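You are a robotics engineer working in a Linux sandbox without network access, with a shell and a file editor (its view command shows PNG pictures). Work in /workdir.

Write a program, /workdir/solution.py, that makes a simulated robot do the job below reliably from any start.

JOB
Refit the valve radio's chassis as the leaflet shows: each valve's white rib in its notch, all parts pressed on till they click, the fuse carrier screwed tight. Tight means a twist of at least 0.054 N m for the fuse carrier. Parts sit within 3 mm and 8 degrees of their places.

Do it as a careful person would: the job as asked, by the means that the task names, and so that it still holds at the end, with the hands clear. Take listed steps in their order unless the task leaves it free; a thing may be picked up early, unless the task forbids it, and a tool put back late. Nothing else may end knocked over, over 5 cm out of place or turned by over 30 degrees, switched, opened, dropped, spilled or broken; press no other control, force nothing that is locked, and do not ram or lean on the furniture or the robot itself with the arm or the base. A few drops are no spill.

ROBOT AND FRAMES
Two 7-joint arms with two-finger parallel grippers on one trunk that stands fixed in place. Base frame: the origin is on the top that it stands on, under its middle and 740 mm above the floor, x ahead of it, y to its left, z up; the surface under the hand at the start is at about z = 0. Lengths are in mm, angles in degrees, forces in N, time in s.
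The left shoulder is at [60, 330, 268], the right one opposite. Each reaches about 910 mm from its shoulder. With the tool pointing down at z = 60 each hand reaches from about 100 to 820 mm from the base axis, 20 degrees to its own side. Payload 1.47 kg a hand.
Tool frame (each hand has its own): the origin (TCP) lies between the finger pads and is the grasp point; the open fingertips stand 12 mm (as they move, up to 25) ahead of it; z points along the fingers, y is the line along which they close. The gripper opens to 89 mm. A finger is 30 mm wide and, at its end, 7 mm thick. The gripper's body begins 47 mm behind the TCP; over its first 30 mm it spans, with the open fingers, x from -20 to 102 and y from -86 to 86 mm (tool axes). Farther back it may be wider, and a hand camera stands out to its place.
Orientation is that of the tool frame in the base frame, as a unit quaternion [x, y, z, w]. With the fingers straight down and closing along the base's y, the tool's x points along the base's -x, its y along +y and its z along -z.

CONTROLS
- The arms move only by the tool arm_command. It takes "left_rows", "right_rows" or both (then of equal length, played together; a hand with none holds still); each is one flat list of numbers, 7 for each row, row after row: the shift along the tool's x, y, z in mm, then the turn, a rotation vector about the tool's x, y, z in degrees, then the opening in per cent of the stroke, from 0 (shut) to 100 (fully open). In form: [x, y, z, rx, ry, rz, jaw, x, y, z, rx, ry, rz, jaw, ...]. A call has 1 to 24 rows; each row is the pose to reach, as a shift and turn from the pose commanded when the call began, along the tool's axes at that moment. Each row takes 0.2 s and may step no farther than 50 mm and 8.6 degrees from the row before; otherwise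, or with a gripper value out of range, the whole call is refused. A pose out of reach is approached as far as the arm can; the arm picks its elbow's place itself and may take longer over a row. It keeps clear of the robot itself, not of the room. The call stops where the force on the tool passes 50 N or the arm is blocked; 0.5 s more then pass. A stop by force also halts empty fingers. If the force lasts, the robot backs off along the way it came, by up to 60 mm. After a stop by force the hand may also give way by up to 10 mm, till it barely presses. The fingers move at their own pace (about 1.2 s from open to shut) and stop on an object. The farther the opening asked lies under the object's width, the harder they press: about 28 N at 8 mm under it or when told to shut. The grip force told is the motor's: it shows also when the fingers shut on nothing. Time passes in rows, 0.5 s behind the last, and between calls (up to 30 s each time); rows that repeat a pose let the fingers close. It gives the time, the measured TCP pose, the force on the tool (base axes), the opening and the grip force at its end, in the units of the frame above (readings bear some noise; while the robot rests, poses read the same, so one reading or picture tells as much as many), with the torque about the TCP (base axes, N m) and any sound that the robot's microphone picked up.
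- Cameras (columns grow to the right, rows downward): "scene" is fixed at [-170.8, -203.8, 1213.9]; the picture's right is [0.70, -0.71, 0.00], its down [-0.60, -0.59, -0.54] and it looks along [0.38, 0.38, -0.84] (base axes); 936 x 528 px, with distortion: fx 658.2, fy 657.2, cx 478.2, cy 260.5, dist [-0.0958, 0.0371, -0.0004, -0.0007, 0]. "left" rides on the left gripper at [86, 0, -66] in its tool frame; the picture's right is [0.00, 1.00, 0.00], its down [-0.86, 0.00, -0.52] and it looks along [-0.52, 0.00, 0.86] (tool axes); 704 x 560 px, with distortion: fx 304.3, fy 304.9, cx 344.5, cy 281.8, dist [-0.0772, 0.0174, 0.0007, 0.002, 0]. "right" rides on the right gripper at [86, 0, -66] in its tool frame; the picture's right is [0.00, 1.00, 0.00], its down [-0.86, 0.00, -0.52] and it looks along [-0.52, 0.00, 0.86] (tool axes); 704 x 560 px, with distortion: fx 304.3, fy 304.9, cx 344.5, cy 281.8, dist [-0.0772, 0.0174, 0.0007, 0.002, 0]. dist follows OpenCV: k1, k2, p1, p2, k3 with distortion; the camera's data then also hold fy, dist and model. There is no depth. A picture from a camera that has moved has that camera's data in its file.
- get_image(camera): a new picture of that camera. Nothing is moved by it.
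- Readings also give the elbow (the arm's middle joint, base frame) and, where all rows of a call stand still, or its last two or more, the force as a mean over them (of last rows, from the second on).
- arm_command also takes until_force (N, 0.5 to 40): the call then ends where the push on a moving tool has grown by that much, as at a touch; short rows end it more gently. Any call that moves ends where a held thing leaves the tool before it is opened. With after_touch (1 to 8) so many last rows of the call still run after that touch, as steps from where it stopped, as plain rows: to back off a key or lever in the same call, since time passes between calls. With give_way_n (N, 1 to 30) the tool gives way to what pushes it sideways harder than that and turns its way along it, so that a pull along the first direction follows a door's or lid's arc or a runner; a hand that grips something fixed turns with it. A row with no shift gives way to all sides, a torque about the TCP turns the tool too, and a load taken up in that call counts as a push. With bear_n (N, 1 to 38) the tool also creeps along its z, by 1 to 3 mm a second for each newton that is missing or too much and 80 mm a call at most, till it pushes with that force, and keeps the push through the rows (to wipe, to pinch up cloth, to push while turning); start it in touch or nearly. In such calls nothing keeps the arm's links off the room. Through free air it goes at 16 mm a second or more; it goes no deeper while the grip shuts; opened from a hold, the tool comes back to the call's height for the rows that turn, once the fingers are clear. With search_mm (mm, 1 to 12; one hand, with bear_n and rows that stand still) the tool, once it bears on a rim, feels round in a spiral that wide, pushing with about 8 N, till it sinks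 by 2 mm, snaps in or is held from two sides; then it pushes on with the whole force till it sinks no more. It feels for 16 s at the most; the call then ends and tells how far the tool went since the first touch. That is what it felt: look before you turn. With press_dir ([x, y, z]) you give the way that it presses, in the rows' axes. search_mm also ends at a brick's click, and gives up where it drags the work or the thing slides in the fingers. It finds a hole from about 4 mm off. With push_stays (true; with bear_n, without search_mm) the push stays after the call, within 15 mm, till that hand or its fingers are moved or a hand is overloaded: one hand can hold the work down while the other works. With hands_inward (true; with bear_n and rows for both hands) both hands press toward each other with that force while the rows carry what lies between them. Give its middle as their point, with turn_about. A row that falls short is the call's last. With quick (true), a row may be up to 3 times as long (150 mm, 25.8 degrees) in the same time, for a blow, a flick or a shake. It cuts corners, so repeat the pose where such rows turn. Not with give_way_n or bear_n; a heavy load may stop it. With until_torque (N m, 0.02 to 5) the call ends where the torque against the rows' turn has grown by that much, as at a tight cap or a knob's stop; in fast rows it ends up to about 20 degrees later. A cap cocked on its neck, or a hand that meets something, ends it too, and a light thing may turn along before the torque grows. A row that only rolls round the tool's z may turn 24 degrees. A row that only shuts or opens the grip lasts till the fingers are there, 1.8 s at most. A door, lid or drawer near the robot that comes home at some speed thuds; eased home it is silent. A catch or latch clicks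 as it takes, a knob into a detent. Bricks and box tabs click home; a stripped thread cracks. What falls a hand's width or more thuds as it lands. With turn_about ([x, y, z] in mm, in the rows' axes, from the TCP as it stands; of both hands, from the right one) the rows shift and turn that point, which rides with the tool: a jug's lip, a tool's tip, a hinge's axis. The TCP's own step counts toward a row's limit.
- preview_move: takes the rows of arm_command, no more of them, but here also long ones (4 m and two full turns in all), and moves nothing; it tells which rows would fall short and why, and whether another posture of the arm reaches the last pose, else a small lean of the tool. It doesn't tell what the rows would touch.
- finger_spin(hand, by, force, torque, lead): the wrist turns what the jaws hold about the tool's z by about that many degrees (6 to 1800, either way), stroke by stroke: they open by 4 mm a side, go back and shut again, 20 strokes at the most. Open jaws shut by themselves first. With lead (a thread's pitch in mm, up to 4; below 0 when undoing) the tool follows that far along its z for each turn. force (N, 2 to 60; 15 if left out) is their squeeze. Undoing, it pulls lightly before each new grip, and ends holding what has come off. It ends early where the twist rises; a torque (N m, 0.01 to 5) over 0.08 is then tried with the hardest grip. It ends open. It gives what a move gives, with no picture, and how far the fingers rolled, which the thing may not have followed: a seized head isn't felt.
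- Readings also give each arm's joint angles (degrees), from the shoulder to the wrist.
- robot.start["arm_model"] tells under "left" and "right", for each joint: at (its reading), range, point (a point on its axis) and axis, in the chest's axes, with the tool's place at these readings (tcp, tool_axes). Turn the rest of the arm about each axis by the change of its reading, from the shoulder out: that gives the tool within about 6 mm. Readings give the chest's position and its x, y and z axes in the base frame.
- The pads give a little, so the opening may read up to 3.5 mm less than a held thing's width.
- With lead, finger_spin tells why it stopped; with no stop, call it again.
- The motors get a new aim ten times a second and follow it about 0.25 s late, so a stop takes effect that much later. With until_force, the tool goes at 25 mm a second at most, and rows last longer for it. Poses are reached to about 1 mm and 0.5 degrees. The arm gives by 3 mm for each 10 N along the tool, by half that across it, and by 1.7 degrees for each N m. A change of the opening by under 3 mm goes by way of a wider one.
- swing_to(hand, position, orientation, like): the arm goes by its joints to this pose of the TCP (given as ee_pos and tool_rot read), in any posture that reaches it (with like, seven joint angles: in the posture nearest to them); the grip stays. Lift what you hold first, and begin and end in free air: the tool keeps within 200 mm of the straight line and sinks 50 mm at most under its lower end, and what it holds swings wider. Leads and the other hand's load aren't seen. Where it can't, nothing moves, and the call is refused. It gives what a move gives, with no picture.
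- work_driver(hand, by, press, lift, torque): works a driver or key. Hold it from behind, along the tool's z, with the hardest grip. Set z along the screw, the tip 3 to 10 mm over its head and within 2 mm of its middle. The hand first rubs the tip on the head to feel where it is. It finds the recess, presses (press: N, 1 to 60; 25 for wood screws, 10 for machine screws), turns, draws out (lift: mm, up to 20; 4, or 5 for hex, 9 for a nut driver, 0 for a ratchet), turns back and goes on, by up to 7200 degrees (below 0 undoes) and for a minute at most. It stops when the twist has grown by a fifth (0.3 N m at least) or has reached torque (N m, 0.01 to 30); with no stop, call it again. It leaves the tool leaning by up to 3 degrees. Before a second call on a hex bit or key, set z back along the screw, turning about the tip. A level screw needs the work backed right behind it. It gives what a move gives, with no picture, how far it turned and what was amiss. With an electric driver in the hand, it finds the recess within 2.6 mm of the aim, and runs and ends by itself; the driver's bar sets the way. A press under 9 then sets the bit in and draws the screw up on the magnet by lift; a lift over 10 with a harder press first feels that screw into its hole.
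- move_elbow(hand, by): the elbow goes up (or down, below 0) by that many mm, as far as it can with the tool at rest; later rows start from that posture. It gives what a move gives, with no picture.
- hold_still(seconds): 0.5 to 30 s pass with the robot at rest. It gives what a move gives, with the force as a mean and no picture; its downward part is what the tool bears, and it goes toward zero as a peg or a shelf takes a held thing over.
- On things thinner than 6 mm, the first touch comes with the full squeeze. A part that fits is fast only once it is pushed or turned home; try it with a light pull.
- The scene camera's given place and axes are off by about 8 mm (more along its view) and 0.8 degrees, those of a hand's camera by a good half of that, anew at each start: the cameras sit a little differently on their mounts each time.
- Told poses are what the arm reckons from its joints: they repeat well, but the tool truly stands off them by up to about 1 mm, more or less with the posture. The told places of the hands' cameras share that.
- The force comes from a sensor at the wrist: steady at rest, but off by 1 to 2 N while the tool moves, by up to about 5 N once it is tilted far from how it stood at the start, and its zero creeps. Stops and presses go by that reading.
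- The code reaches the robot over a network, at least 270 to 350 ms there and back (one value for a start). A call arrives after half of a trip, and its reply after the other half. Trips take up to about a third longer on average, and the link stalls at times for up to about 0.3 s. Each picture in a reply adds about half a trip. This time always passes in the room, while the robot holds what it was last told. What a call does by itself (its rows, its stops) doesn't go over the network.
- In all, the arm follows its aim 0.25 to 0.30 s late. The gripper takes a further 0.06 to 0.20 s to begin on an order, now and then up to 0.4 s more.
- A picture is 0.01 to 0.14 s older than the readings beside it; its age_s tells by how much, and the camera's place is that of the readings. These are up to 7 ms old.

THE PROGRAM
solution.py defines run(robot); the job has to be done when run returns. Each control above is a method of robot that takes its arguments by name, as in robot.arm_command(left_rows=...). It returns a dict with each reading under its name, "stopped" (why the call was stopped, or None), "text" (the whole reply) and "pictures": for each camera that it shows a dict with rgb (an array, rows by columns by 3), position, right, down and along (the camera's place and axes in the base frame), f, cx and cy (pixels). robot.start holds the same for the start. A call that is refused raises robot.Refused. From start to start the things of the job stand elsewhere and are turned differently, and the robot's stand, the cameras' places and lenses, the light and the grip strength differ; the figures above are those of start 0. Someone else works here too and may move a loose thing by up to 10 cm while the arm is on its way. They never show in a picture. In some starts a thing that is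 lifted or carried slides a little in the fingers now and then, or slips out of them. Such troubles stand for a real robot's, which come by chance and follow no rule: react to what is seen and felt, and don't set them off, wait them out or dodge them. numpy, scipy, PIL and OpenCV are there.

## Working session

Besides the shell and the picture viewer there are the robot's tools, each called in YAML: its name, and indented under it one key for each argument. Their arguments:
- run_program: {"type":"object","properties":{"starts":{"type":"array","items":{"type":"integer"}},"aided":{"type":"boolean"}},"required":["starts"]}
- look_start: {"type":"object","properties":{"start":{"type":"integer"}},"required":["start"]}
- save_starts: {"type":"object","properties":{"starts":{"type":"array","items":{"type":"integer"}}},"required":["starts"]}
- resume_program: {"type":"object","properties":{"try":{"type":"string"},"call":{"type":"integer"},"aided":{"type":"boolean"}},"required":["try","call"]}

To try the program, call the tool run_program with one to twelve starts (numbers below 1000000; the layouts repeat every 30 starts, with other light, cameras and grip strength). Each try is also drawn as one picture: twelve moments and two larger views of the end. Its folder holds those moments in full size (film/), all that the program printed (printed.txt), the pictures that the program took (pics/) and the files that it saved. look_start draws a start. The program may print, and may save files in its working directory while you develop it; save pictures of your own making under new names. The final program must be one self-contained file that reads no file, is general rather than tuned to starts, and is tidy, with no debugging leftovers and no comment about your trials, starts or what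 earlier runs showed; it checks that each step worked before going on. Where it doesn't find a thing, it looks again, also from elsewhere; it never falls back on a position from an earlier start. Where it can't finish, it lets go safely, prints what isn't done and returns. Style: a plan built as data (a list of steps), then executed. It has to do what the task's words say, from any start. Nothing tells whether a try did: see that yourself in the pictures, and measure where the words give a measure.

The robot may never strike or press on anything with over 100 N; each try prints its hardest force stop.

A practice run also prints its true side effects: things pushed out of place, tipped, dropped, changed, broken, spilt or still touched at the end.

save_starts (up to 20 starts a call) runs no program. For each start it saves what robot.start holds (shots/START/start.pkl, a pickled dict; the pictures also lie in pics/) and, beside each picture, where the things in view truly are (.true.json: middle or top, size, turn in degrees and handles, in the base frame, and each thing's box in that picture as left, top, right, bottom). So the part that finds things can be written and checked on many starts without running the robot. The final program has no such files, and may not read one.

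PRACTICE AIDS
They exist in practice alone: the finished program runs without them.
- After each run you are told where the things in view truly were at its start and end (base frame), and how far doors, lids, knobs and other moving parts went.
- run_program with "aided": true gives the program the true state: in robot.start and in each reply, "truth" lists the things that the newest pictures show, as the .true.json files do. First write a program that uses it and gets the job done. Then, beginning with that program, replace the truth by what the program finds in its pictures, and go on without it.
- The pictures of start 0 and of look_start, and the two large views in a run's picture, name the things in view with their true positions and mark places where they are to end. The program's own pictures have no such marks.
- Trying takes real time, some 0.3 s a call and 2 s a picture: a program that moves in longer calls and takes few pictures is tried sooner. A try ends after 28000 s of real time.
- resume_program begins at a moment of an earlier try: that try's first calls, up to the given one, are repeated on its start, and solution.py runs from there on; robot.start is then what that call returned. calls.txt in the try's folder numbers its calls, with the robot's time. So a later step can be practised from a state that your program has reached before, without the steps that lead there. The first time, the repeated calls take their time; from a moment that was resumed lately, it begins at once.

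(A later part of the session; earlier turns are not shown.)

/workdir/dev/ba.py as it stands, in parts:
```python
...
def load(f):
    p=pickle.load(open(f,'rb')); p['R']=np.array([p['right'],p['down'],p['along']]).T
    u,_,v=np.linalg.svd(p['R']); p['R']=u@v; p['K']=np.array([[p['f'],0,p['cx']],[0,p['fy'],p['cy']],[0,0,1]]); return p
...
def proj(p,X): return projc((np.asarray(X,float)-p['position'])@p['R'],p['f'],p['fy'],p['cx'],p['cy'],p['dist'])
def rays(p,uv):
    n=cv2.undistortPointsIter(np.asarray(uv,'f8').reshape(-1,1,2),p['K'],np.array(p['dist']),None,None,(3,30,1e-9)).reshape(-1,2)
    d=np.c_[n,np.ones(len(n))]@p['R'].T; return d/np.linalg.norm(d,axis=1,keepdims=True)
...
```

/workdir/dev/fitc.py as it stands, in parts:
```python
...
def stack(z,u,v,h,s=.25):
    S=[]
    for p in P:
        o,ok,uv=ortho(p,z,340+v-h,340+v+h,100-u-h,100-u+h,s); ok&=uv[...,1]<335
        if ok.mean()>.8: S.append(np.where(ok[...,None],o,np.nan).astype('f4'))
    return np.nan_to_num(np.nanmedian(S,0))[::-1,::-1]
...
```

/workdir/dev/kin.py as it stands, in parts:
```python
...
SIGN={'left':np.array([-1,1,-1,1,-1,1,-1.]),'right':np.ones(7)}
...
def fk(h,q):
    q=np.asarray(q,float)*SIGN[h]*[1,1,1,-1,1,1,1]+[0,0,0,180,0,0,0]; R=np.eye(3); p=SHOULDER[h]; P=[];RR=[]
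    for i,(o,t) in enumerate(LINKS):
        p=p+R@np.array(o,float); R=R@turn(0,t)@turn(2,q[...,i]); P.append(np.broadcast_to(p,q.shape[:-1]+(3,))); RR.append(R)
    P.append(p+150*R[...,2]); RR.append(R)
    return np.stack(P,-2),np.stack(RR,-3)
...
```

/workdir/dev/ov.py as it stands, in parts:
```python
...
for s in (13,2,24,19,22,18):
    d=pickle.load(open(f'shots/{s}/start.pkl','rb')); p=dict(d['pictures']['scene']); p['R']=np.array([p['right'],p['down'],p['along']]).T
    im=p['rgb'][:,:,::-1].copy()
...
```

View /workdir/pics/t.png

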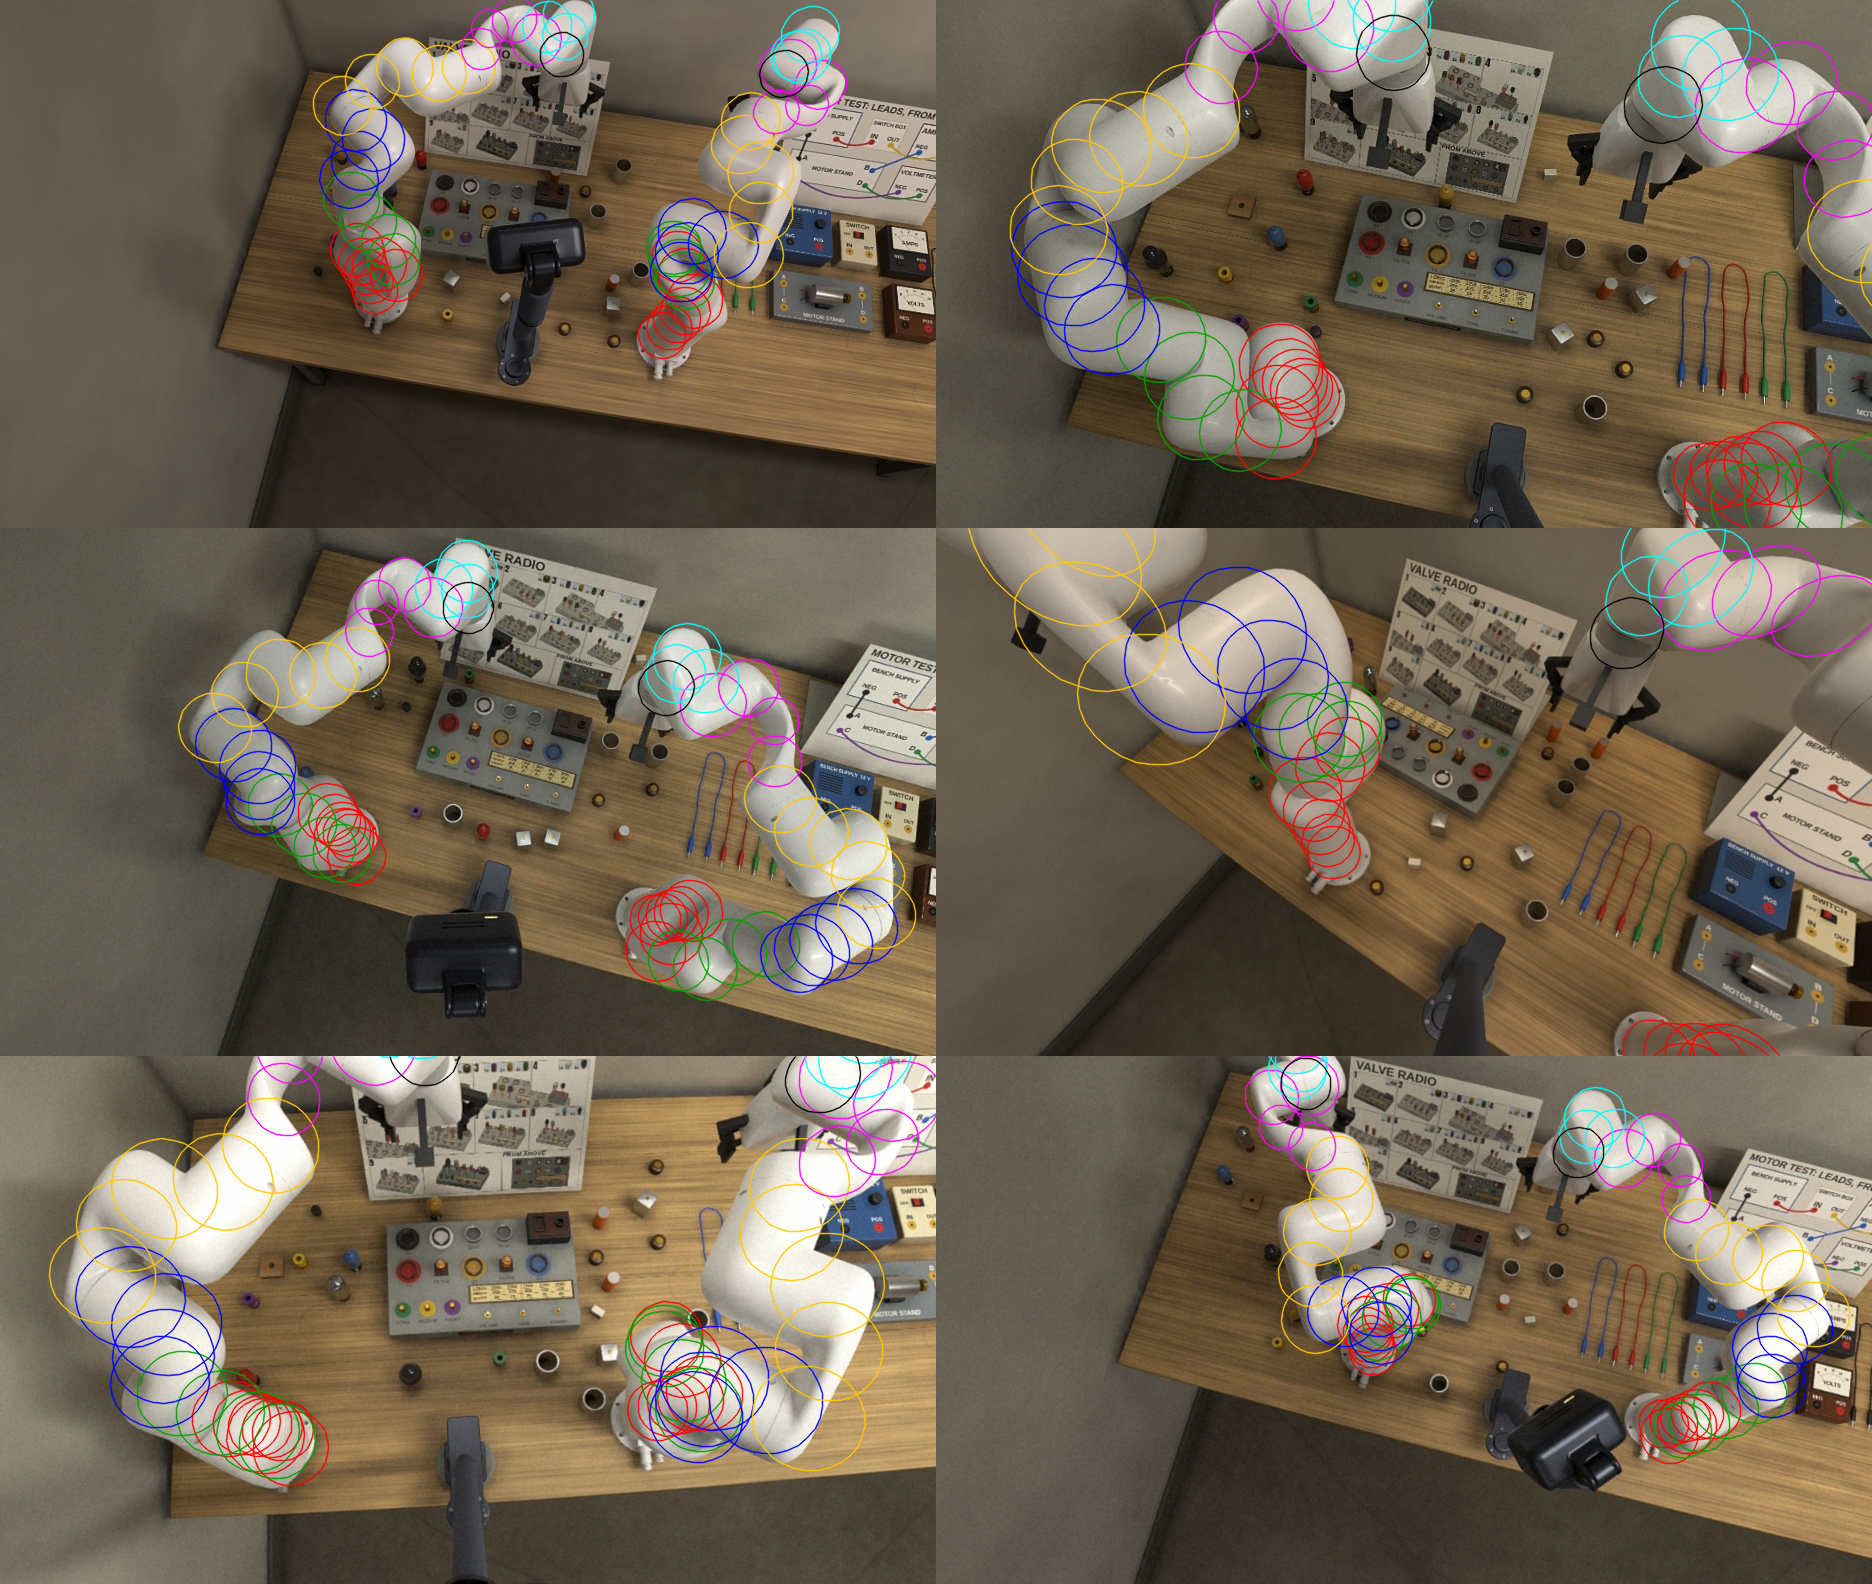

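```bash
cd /workdir; cat > dev/leaf.py <<'E'
import sys; sys.path.insert(0,'dev')
from ba import *
P=[load(f'runs/004_start8/l{i}.pkl') for i in range(10)]
for p in P: print(np.round(p['position']),np.round(p['along'],2))
cv2.imwrite('pics/t.png',np.vstack([np.hstack([cv2.resize(p['rgb'][:,:,::-1],None,fx=.5,fy=.5) for p in P[i:i+5]]) for i in (0,5)]))
E
python3 dev/leaf.py; grep -n "yaw\|pitch\|camto" runs/004_start8/solution.py | tail -12
```

```text
[378.  98. 300.] [ 0.88 -0.   -0.48]
[459. 199. 289.] [ 0.88  0.   -0.48]
[458.  98. 290.] [ 0.88  0.   -0.48]
[458.  -1. 289.] [ 0.88  0.   -0.48]
[433.  -2. 210.] [ 0.88  0.   -0.48]
[433.  99. 209.] [ 0.88  0.   -0.48]
[433. 199. 209.] [ 0.88 -0.   -0.48]
[413. 199. 150.] [ 0.88 -0.   -0.48]
[413.  98. 149.] [ 0.88  0.   -0.48]
[412.  -1. 149.] [ 0.88  0.   -0.48]
34:    def camto(s,h,c,R,**kw):
41:    b.camto('left',[300,100,400],ry(-10)@DOWN); r=b.shot('left','a0'); print(r['text'], r.keys())
44:        b.camto('left',[x,y,z],R); b.shot('left','l%d'%k)
45:    b.camto('left',[380,100,330],R)
```

View /workdir/pics/t.png

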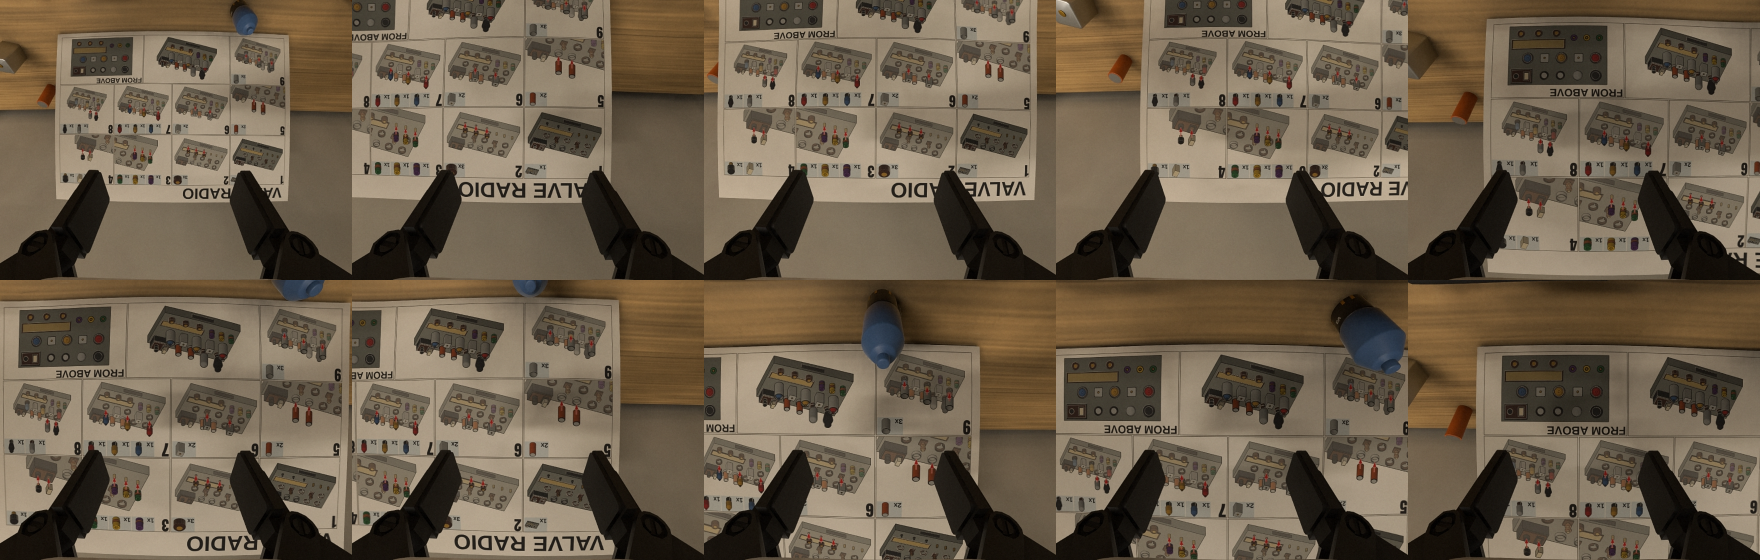

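```bash
cd /workdir; cat > dev/leaf.py <<'E'
import sys; sys.path.insert(0,'dev')
from ba import *
import json
P=[load(f'runs/004_start8/l{i}.pkl') for i in range(10)]
for p in P: p['position']=p['position']+p['R']@np.array([2,3,6.4])
sift=cv2.SIFT_create(); F=[sift.detectAndCompute(cv2.cvtColor(p['rgb'],7),None) for p in P]
def tri(o,d):
    A=np.eye(3)-d[:,:,None]*d[:,None]; X=np.linalg.solve(A.sum(0),np.einsum('nij,nj->i',A,o)); return X,np.linalg.norm(np.einsum('nij,nj->ni',A,X-o),axis=1).max()
X=[]
for i,j in [(1,2),(2,3),(4,5),(5,6),(7,8),(8,9),(2,5)]:
    for a,b in cv2.BFMatcher().knnMatch(F[i][1],F[j][1],2):
        if a.distance<.6*b.distance:
            x,e=tri(np.array([P[i]['position'],P[j]['position']]),np.r_[rays(P[i],[F[i][0][a.queryIdx].pt]),rays(P[j],[F[j][0][a.trainIdx].pt])])
            if e<.6 and 10<x[2]<300 and 480<x[0]<720: X.append(x)
X=np.array(X); r=least_squares(lambda c:X[:,0]-c[0]-c[1]*X[:,2]-c[2]*(X[:,1]-100),[500,.5,0],loss='cauchy'); c=r.x; print(len(X),c,np.degrees(np.arctan(c[1])))
Y,Z=np.meshgrid(np.arange(340,-140,-.6),np.arange(320,-20,-.53)); W=np.stack([c[0]+c[1]*Z+c[2]*(Y-100),Y,Z],-1); uv=proj(P[0],W).astype('f4')
im=cv2.remap(P[0]['rgb'],uv[...,0],uv[...,1],1); cv2.imwrite('pics/t.png',im[:,:,::-1])
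pickle.dump((im,W),open('dev/leaf.pkl','wb'))
for uv in [(116,68),(577,66),(111,399),(581,402)]:
    d=rays(P[0],[uv])[0]; o=P[0]['position']; n=np.array([1,-c[2],-c[1]]); print(o+d*(c[0]-100*c[2]-n@o)/(n@d))
E
python3 dev/leaf.py
```

```text
1837 [5.13885739e+02 5.71556246e-01 1.73058663e-04] 29.75039553601573
[ 517.04357623 -109.09138409    5.5882912 ]
[516.24342557 309.5041391    4.06159589]
[ 666.55131954 -112.95596144  267.16956721]
[667.03241893 314.69739596 267.88181604]
```

View /workdir/pics/t.png

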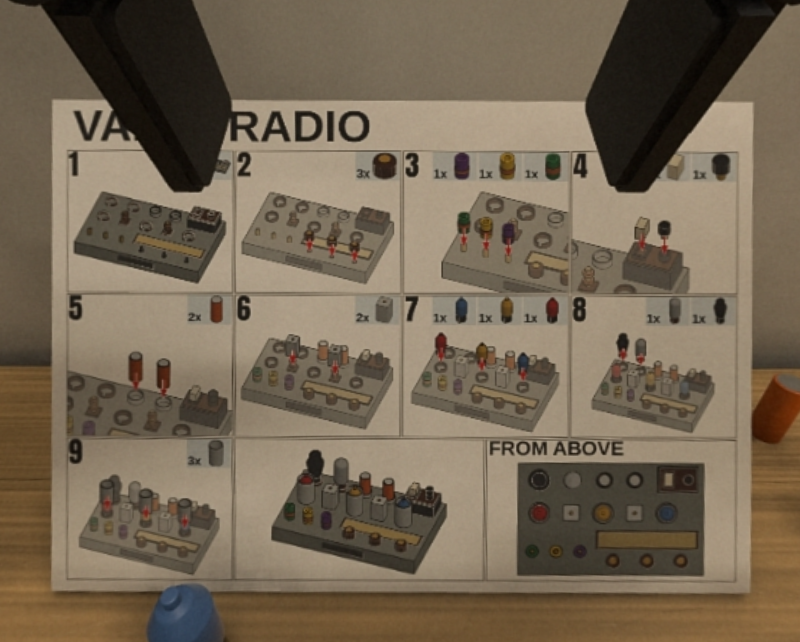

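```bash
cd /workdir; cat > dev/leaf2.py <<'E'
import sys; sys.path.insert(0,'dev')
from ba import *
import json
im,W=pickle.load(open('dev/leaf.pkl','rb')); sift=cv2.SIFT_create(contrastThreshold=.015)
m=np.zeros(im.shape[:2],'u1'); m[105:585,58:745]=1; m[:195,100:235]=0; m[:195,580:700]=0
Y,Z=np.meshgrid(np.arange(900,-500,-1.5),np.arange(330,-60,-1.3)); G=np.stack([514+.5716*Z,Y,Z],-1)
small=cv2.resize(im,None,fx=.4,fy=.407,interpolation=cv2.INTER_AREA); ms=cv2.resize(m,small.shape[1::-1])
k0,d0=sift.detectAndCompute(cv2.cvtColor(small,7),ms); X0=np.array([W[int(k.pt[1]/.407),int(k.pt[0]/.4)] for k in k0])-[514,100,0]
out={}; ims=[]
for s in range(30):
    d=pickle.load(open(f'shots/{s}/start.pkl','rb')); obs=[]
    for n,p in d['pictures'].items():
        p['R']=np.array([p['right'],p['down'],p['along']]).T; uv=proj(p,G).astype('f4'); c=(G-p['position'])@p['R']; ok=np.hypot(c[...,0],c[...,1])<1.7*c[...,2]
        o=cv2.remap(p['rgb'],uv[...,0],uv[...,1],1)*ok[...,None].astype('u1'); k,de=sift.detectAndCompute(cv2.cvtColor(o,7),None)
        if len(k)<5: continue
        M=[a for a,b in cv2.BFMatcher().knnMatch(d0,de,2) if a.distance<.75*b.distance]
        if len(M)<8: continue
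        H,inl=cv2.findHomography(np.float32([k0[a.queryIdx].pt for a in M]),np.float32([k[a.trainIdx].pt for a in M]),cv2.RANSAC,3)
        if H is None or inl.sum()<10: continue
        M=[a for a,i in zip(M,inl) if i]; obs.append((n,p,X0[[a.queryIdx for a in M]],np.array([uv[int(k[a.trainIdx].pt[1]+.5),int(k[a.trainIdx].pt[0]+.5)] for a in M])))
    if not obs: print(s,'none'); continue
    f=lambda x:np.concatenate([(proj(p,X@Rot.from_euler('z',x[2],degrees=True).as_matrix().T+[x[0],x[1],0])-u).ravel()*(.2 if n=='scene' else 1) for n,p,X,u in obs])
    ch=[t for t in json.load(open(glob.glob(f'shots/{s}/pics/*scene.true.json')[0]))['things'] if 'chassis' in t['name']][0]
    r=least_squares(f,[514,ch['centre'][1],0],loss='soft_l1'); out[s]=r.x.round(1).tolist(); print(s,r.x.round(1),ch['centre'][:2],[(n,len(X)) for n,p,X,u in obs],np.median(abs(r.fun)).round(1))
    p=d['pictures']['scene']; p['R']=np.array([p['right'],p['down'],p['along']]).T; p['K']=None
    A,B=np.meshgrid(np.arange(700,-900,-4.),np.arange(300,-800,-4.)); Q=np.stack([B,A,0*A],-1)@Rot.from_euler('z',r.x[2],degrees=True).as_matrix().T+[r.x[0],r.x[1],0]
    uv=proj(p,Q).astype('f4'); o=cv2.remap(p['rgb'],uv[...,0],uv[...,1],1)[:,:,::-1].copy(); cv2.putText(o,str(s),(4,20),0,.7,(0,255,255),2)
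    cv2.rectangle(o,((700-550)//4,(300-185)//4),(500,(300+650)//4),(0,0,255)); ims.append(o)
json.dump(out,open('dev/leaf.json','w'))
while len(ims)<30: ims.append(ims[0]*0)
cv2.imwrite('pics/t.png',np.vstack([np.hstack(ims[i:i+5]) for i in range(0,30,5)]))
E
python3 dev/leaf2.py
```

```text
0 [ 5.171e+02  3.378e+02 -3.000e-01] [332.0, 370.0] [('scene', 289), ('right', 169), ('left', 33)] 2.1
1 [ 5.127e+02  9.470e+01 -3.000e-01] [340.0, 100.0] [('scene', 223), ('right', 222), ('left', 258)] 1.3
2 [494.5 252.9  -0.6] [340.0, 150.0] [('scene', 132), ('right', 210), ('left', 271)] 1.2
3 [508.8  72.7  -2.1] [209.0, 23.0] [('scene', 257), ('right', 39), ('left', 235)] 1.0
4 [457.3 199.4   1.1] [305.0, 175.0] [('scene', 141), ('right', 169), ('left', 253)] 2.2
5 [446.  126.5  -1.3] [264.0, 145.0] [('scene', 224), ('right', 153), ('left', 271)] 1.1
6 [463.6  83.2  -2.2] [340.0, 50.0] [('scene', 109), ('right', 220), ('left', 243)] 1.1
7 [4.457e+02 8.720e+01 4.000e-01] [290.0, 100.0] [('scene', 248), ('right', 221), ('left', 249)] 2.1
8 [513.   98.6   0. ] [340.0, 100.0] [('scene', 172), ('right', 153), ('left', 288)] 1.1
9 [481.7  59.3   5.1] [266.0, 69.0] [('scene', 208), ('right', 133), ('left', 242)] 0.8
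10 [ 4.654e+02  2.024e+02 -3.000e-01] [301.0, 253.0] [('scene', 199), ('right', 267), ('left', 65)] 0.8
11 [504.4  48.7  -0.6] [291.0, 45.0] [('scene', 105), ('right', 139), ('left', 183)] 1.7
12 [ 5.130e+02  2.458e+02 -2.000e-01] [330.0, 270.0] [('scene', 281), ('right', 174), ('left', 103)] 0.4
13 [ 4.668e+02  1.030e+02 -1.000e-01] [290.0, 100.0] [('scene', 115), ('right', 65), ('left', 209)] 1.1
14 [506.6 472.6  -3.1] [368.0, 459.0] [('scene', 265), ('right', 72), ('left', 97)] 2.1
15 [496.8  76.6  -0. ] [358.0, 19.0] [('scene', 112), ('right', 106), ('left', 257)] 0.8
16 [497.9  41.4  -0.6] [213.0, 41.0] [('scene', 215), ('right', 162), ('left', 284)] 1.6
17 [ 5.190e+02  1.498e+02 -3.000e-01] [259.0, 40.0] [('scene', 213), ('right', 163), ('left', 255)] 1.0
18 [4.648e+02 2.998e+02 1.000e-01] [280.0, 298.0] [('scene', 200), ('right', 230), ('left', 293)] 1.3
19 [510.3 340.1   0.6] [387.0, 309.0] [('scene', 199), ('right', 135), ('left', 79)] 0.3
20 [ 5.085e+02 -5.030e+01  1.000e-01] [340.0, -50.0] [('scene', 150), ('right', 188), ('left', 268)] 1.8
21 [489.6 176.7  -1.2] [353.0, 149.0] [('scene', 176), ('right', 173), ('left', 207)] 0.6
22 [ 5.088e+02 -5.190e+01  5.000e-01] [340.0, -50.0] [('scene', 146), ('right', 169), ('left', 309)] 1.2
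23 [ 5.117e+02  2.421e+02 -2.000e-01] [340.0, 250.0] [('scene', 262), ('right', 243), ('left', 256)] 1.2
24 [ 5.149e+02  4.960e+01 -2.000e-01] [340.0, 55.0] [('scene', 208), ('right', 221), ('left', 275)] 1.1
25 [5.109e+02 2.525e+02 1.000e-01] [340.0, 250.0] [('scene', 196), ('right', 231), ('left', 222)] 1.3
26 [494.4 450.6   0.6] [363.0, 461.0] [('scene', 205), ('right', 169), ('left', 94)] 1.0
27 [479.6  49.6  -2.1] [340.0, 50.0] [('scene', 158), ('right', 108), ('left', 233)] 0.7
28 [ 5.086e+02 -1.570e+01 -3.000e-01] [347.0, -52.0] [('scene', 123), ('right', 100), ('left', 201)] 1.0
29 [ 5.062e+02 -2.190e+01 -1.000e-01] [353.0, 5.0] [('scene', 211), ('right', 222), ('left', 271)] 0.7
```

View /workdir/pics/t.png

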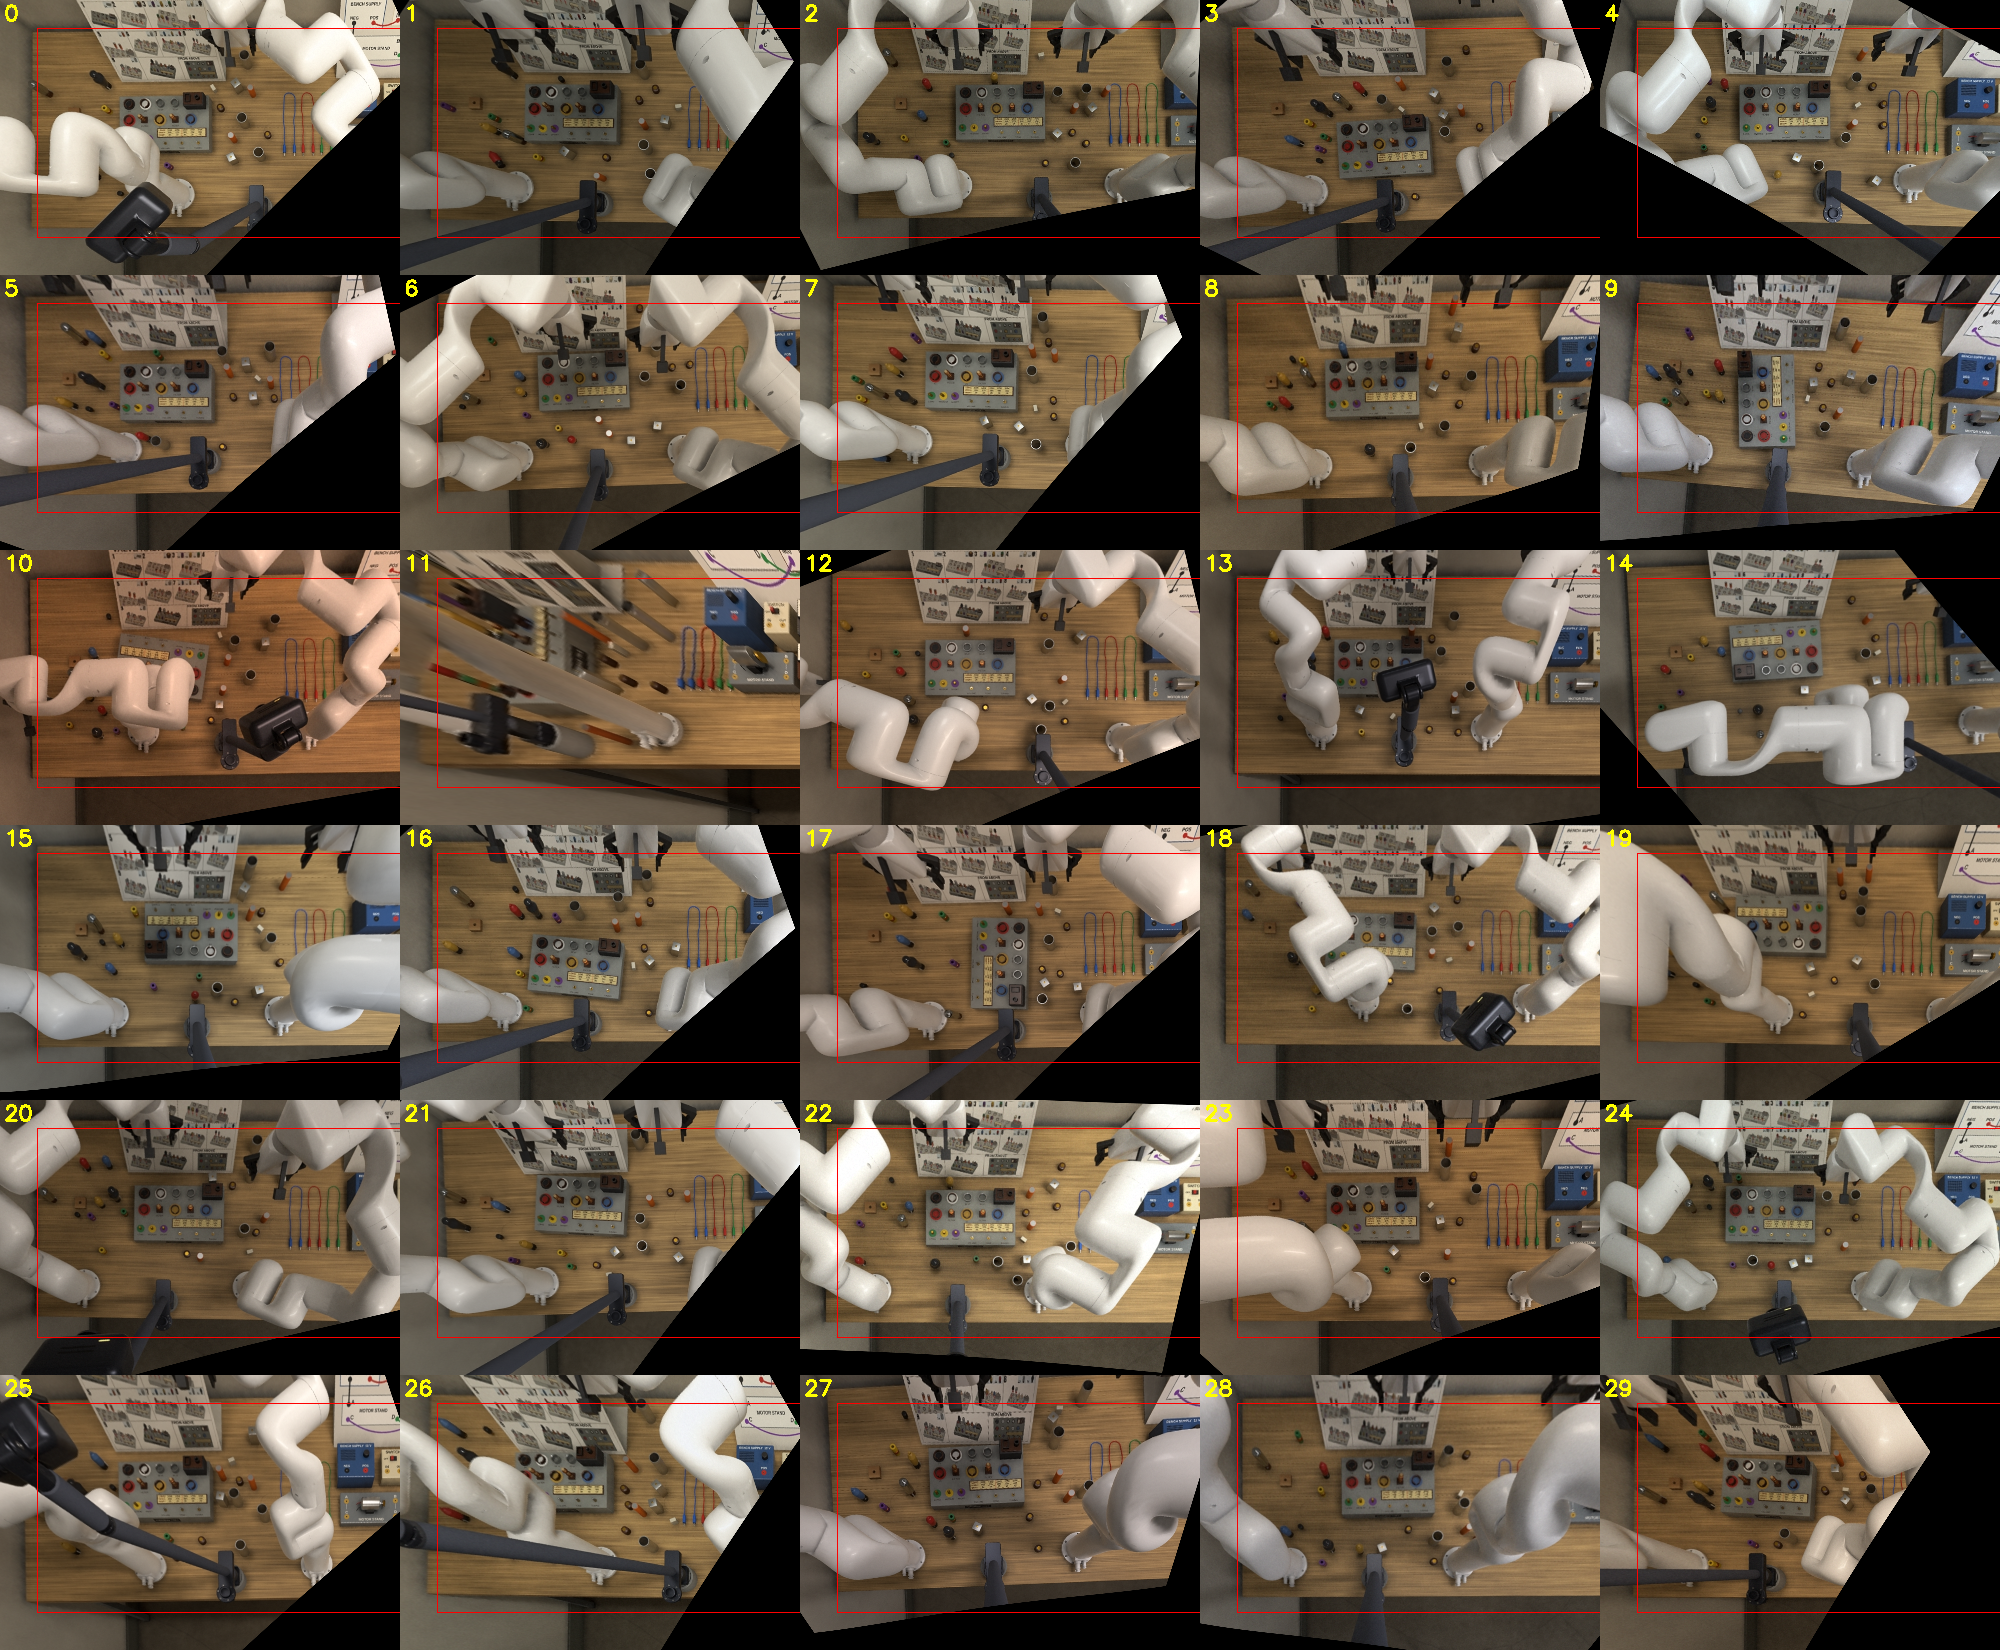

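```bash
cd /workdir; cat > dev/drift.py <<'E'
import sys; sys.path.insert(0,'dev')
from kin import *; import pickle
from scipy.spatial.transform import Rotation as Rot
np.set_printoptions(precision=0,suppress=True,linewidth=170)
def glide(h,q,p,R,W=np.ones(7)):
    q=np.array(q,float); P,F=fk(h,q); p0,R0=P[7],F[7]; n=20; rv=Rot.from_matrix(R@R0.T).as_rotvec()
    for k in list(range(1,n+1))+[n]:
        P,F=fk(h,q); ax=F[:7,:,2]*(SIGN[h]*[1,1,1,-1,1,1,1])[:,None]; J=np.r_[np.cross(ax,P[7]-P[:7]).T,ax.T]
        e=np.r_[p0+(p-p0)*k/n-P[7],Rot.from_matrix(Rot.from_rotvec(rv*k/n).as_matrix()@R0@F[7].T).as_rotvec()]
        q=q+np.degrees(W*(np.linalg.pinv(J*W)@e))
    return q
if __name__=='__main__':
  for s in (8,38,68,2,3,7):
    C=[c for c in pickle.load(open(f'runs/007_start{s}/calls.pkl','rb')) if c[0]!='preview_move']
    for a,b in zip(C,C[1:]):
        if b[0]!='arm_command': continue
        h='left' if 'left_rows' in b[1] else 'right'; q0=np.array(a[2][h+'_joint angles']); q1=np.array(b[2][h+'_joint angles'])
        if abs(q1-q0).max()<8: continue
        P,F=fk(h,q1); q=glide(h,q0,P[7],F[7]); e=np.linalg.norm(fk(h,q)[0][3]-P[3])
        if e>6 or s in(2,3,7): print(s,h[0],q0,'d',q1-q0,'err',q-q1,'elbow',round(e),np.array(b[2][h+'_ee_pos'])-a[2][h+'_ee_pos'])
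E
python3 dev/drift.py; cat runs/007_start{2,3,7}/log.txt | grep "try\|REF\|dt\|want" | cut -c1-200
```

```text
2 l [  32.  -28.  -28.  150.  171.  -70. -160.] d [ 14.   6. -15.   6.  -4.  13.   3.] err [-12.   4.   9.  -0.   4.   1.  -7.] elbow 26 [ -0.   0. -66.]
2 l [  45.  -22.  -43.  155.  166.  -57. -157.] d [  4. -12.   4.  -5.  -2. -15.   9.] err [-7.  3.  4. -0.  2.  1. -5.] elbow 23 [ 0.  0. 65.]
3 l [ -20.  -25.  -30.  147.  171.  -70. -162.] d [ 14.   5. -15.   6.  -3.  13.   2.] err [-13.   3.  10.  -0.   4.   1.  -7.] elbow 24 [  0.  -0. -65.]
3 l [  -7.  -20.  -45.  153.  168.  -57. -160.] d [  8. -14.   2.  -5.  -4. -15.  13.] err [-11.   5.   6.  -0.   4.   2.  -8.] elbow 34 [-0.  0. 65.]
7 l [ -92.  -38.  -17.  153.  168.  -64. -158.] d [ 12.   4. -10.   8.  -7.  12.   9.] err [-11.   3.   7.  -1.   5.   2.  -9.] elbow 32 [  0.  -0. -64.]
7 l [ -80.  -34.  -26.  161.  161.  -52. -149.] d [  7.  -9.   0.  -7.  -1. -15.   6.] err [-8.  2.  4. -0.  3.  2. -6.] elbow 27 [-1.  0. 65.]
   dt 6.2 from [  38.  -11.    0.  109.    0.   83. -141.] want [-21. -30.  -1. 116.  -0.  94. 128.] got [-23. -29.   1. 116.   0.  94. 127.]
== try 180 0
REFUSED swing_to it found no way there; nothing moved
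   want [  16.  -41.  -12.  156.  171.  -65. -162.]
== try 180 -15
   dt 5.2 from [  77.  -40.  -42.  120.  -26.   92. -139.] want [  29.  -27.  -27.  149.  171.  -70. -162.] got [  32.  -28.  -28.  150.  171.  -70. -160.]
== try 90 0
REFUSED swing_to it found no way there; nothing moved
   want [ -31.  -41.   12.  156. -171.  -65.   72.]
== try -90 0
REFUSED swing_to it found no way there; nothing moved
   want [ -31.  -41.   12.  156. -171.  -65. -108.]
== try 130 0
REFUSED swing_to it found no way there; nothing moved
   want [ -31.  -41.   12.  156. -171.  -65.  112.]
== try 180 -25
REFUSED swing_to it found no way there; nothing moved
   want [ -7. -51.  -0. 160.  -0.  96.  -0.]
   dt 6.5 from [ 102.  -36.  -86.  103.  -37.   82. -156.] want [-21. -30.  -1. 116.  -0.  94. 128.] got [-22. -30.  -0. 116.  -0.  93. 128.]
== try 180 0
REFUSED swing_to it found no way there; nothing moved
   want [ -38.  -38.  -12.  154.  172.  -64. -164.]
== try 180 -15
   dt 4.8 from [  43.  -16.    5.  111.    1.   86. -132.] want [ -24.  -24.  -27.  147.  172.  -69. -164.] got [ -20.  -25.  -30.  147.  171.  -70. -162.]
== try 90 0
REFUSED swing_to it found no way there; nothing moved
   want [ -82.  -38.   12.  154. -172.  -64.   74.]
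== try -90 0
REFUSED swing_to it found no way there; nothing moved
   want [ -82.  -38.   12.  154. -172.  -64. -106.]
== try 130 0
REFUSED swing_to it found no way there; nothing moved
   want [ -82.  -38.   12.  154. -172.  -64.  114.]
== try 180 -25
REFUSED swing_to it found no way there; nothing moved
   want [-60. -48.  -0. 158.  -0.  94.  -0.]
   dt 6.2 from [  86.  -25.  -52.  120.  -20.   76. -139.] want [-21. -30.  -1. 116.  -0.  94. 128.] got [-21. -30.  -1. 116.  -0.  93. 128.]
== try 180 0
   dt 5.4 from [  39.  -16.  -15.  127.   -4.   68. -154.] want [-100.  -36.  -13.  153.  171.  -63. -164.] got [ -92.  -38.  -17.  153.  168.  -64. -158.]
== try 180 -15
REFUSED swing_to it found no way there; nothing moved
   want [-161.  -22.   30.  146. -172.  -69.  164.]
== try 90 0
REFUSED swing_to it found no way there; nothing moved
   want [-145.  -36.   13.  153. -171.  -63.   74.]
== try -90 0
REFUSED swing_to it found no way there; nothing moved
   want [-145.  -36.   13.  153. -171.  -63. -106.]
== try 130 0
REFUSED swing_to it found no way there; nothing moved
   want [-145.  -36.   13.  153. -171.  -63.  114.]
== try 180 -25
REFUSED swing_to it found no way there; nothing moved
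   want [-122.  -45.   -0.  157.   -0.   93.   -0.]
```

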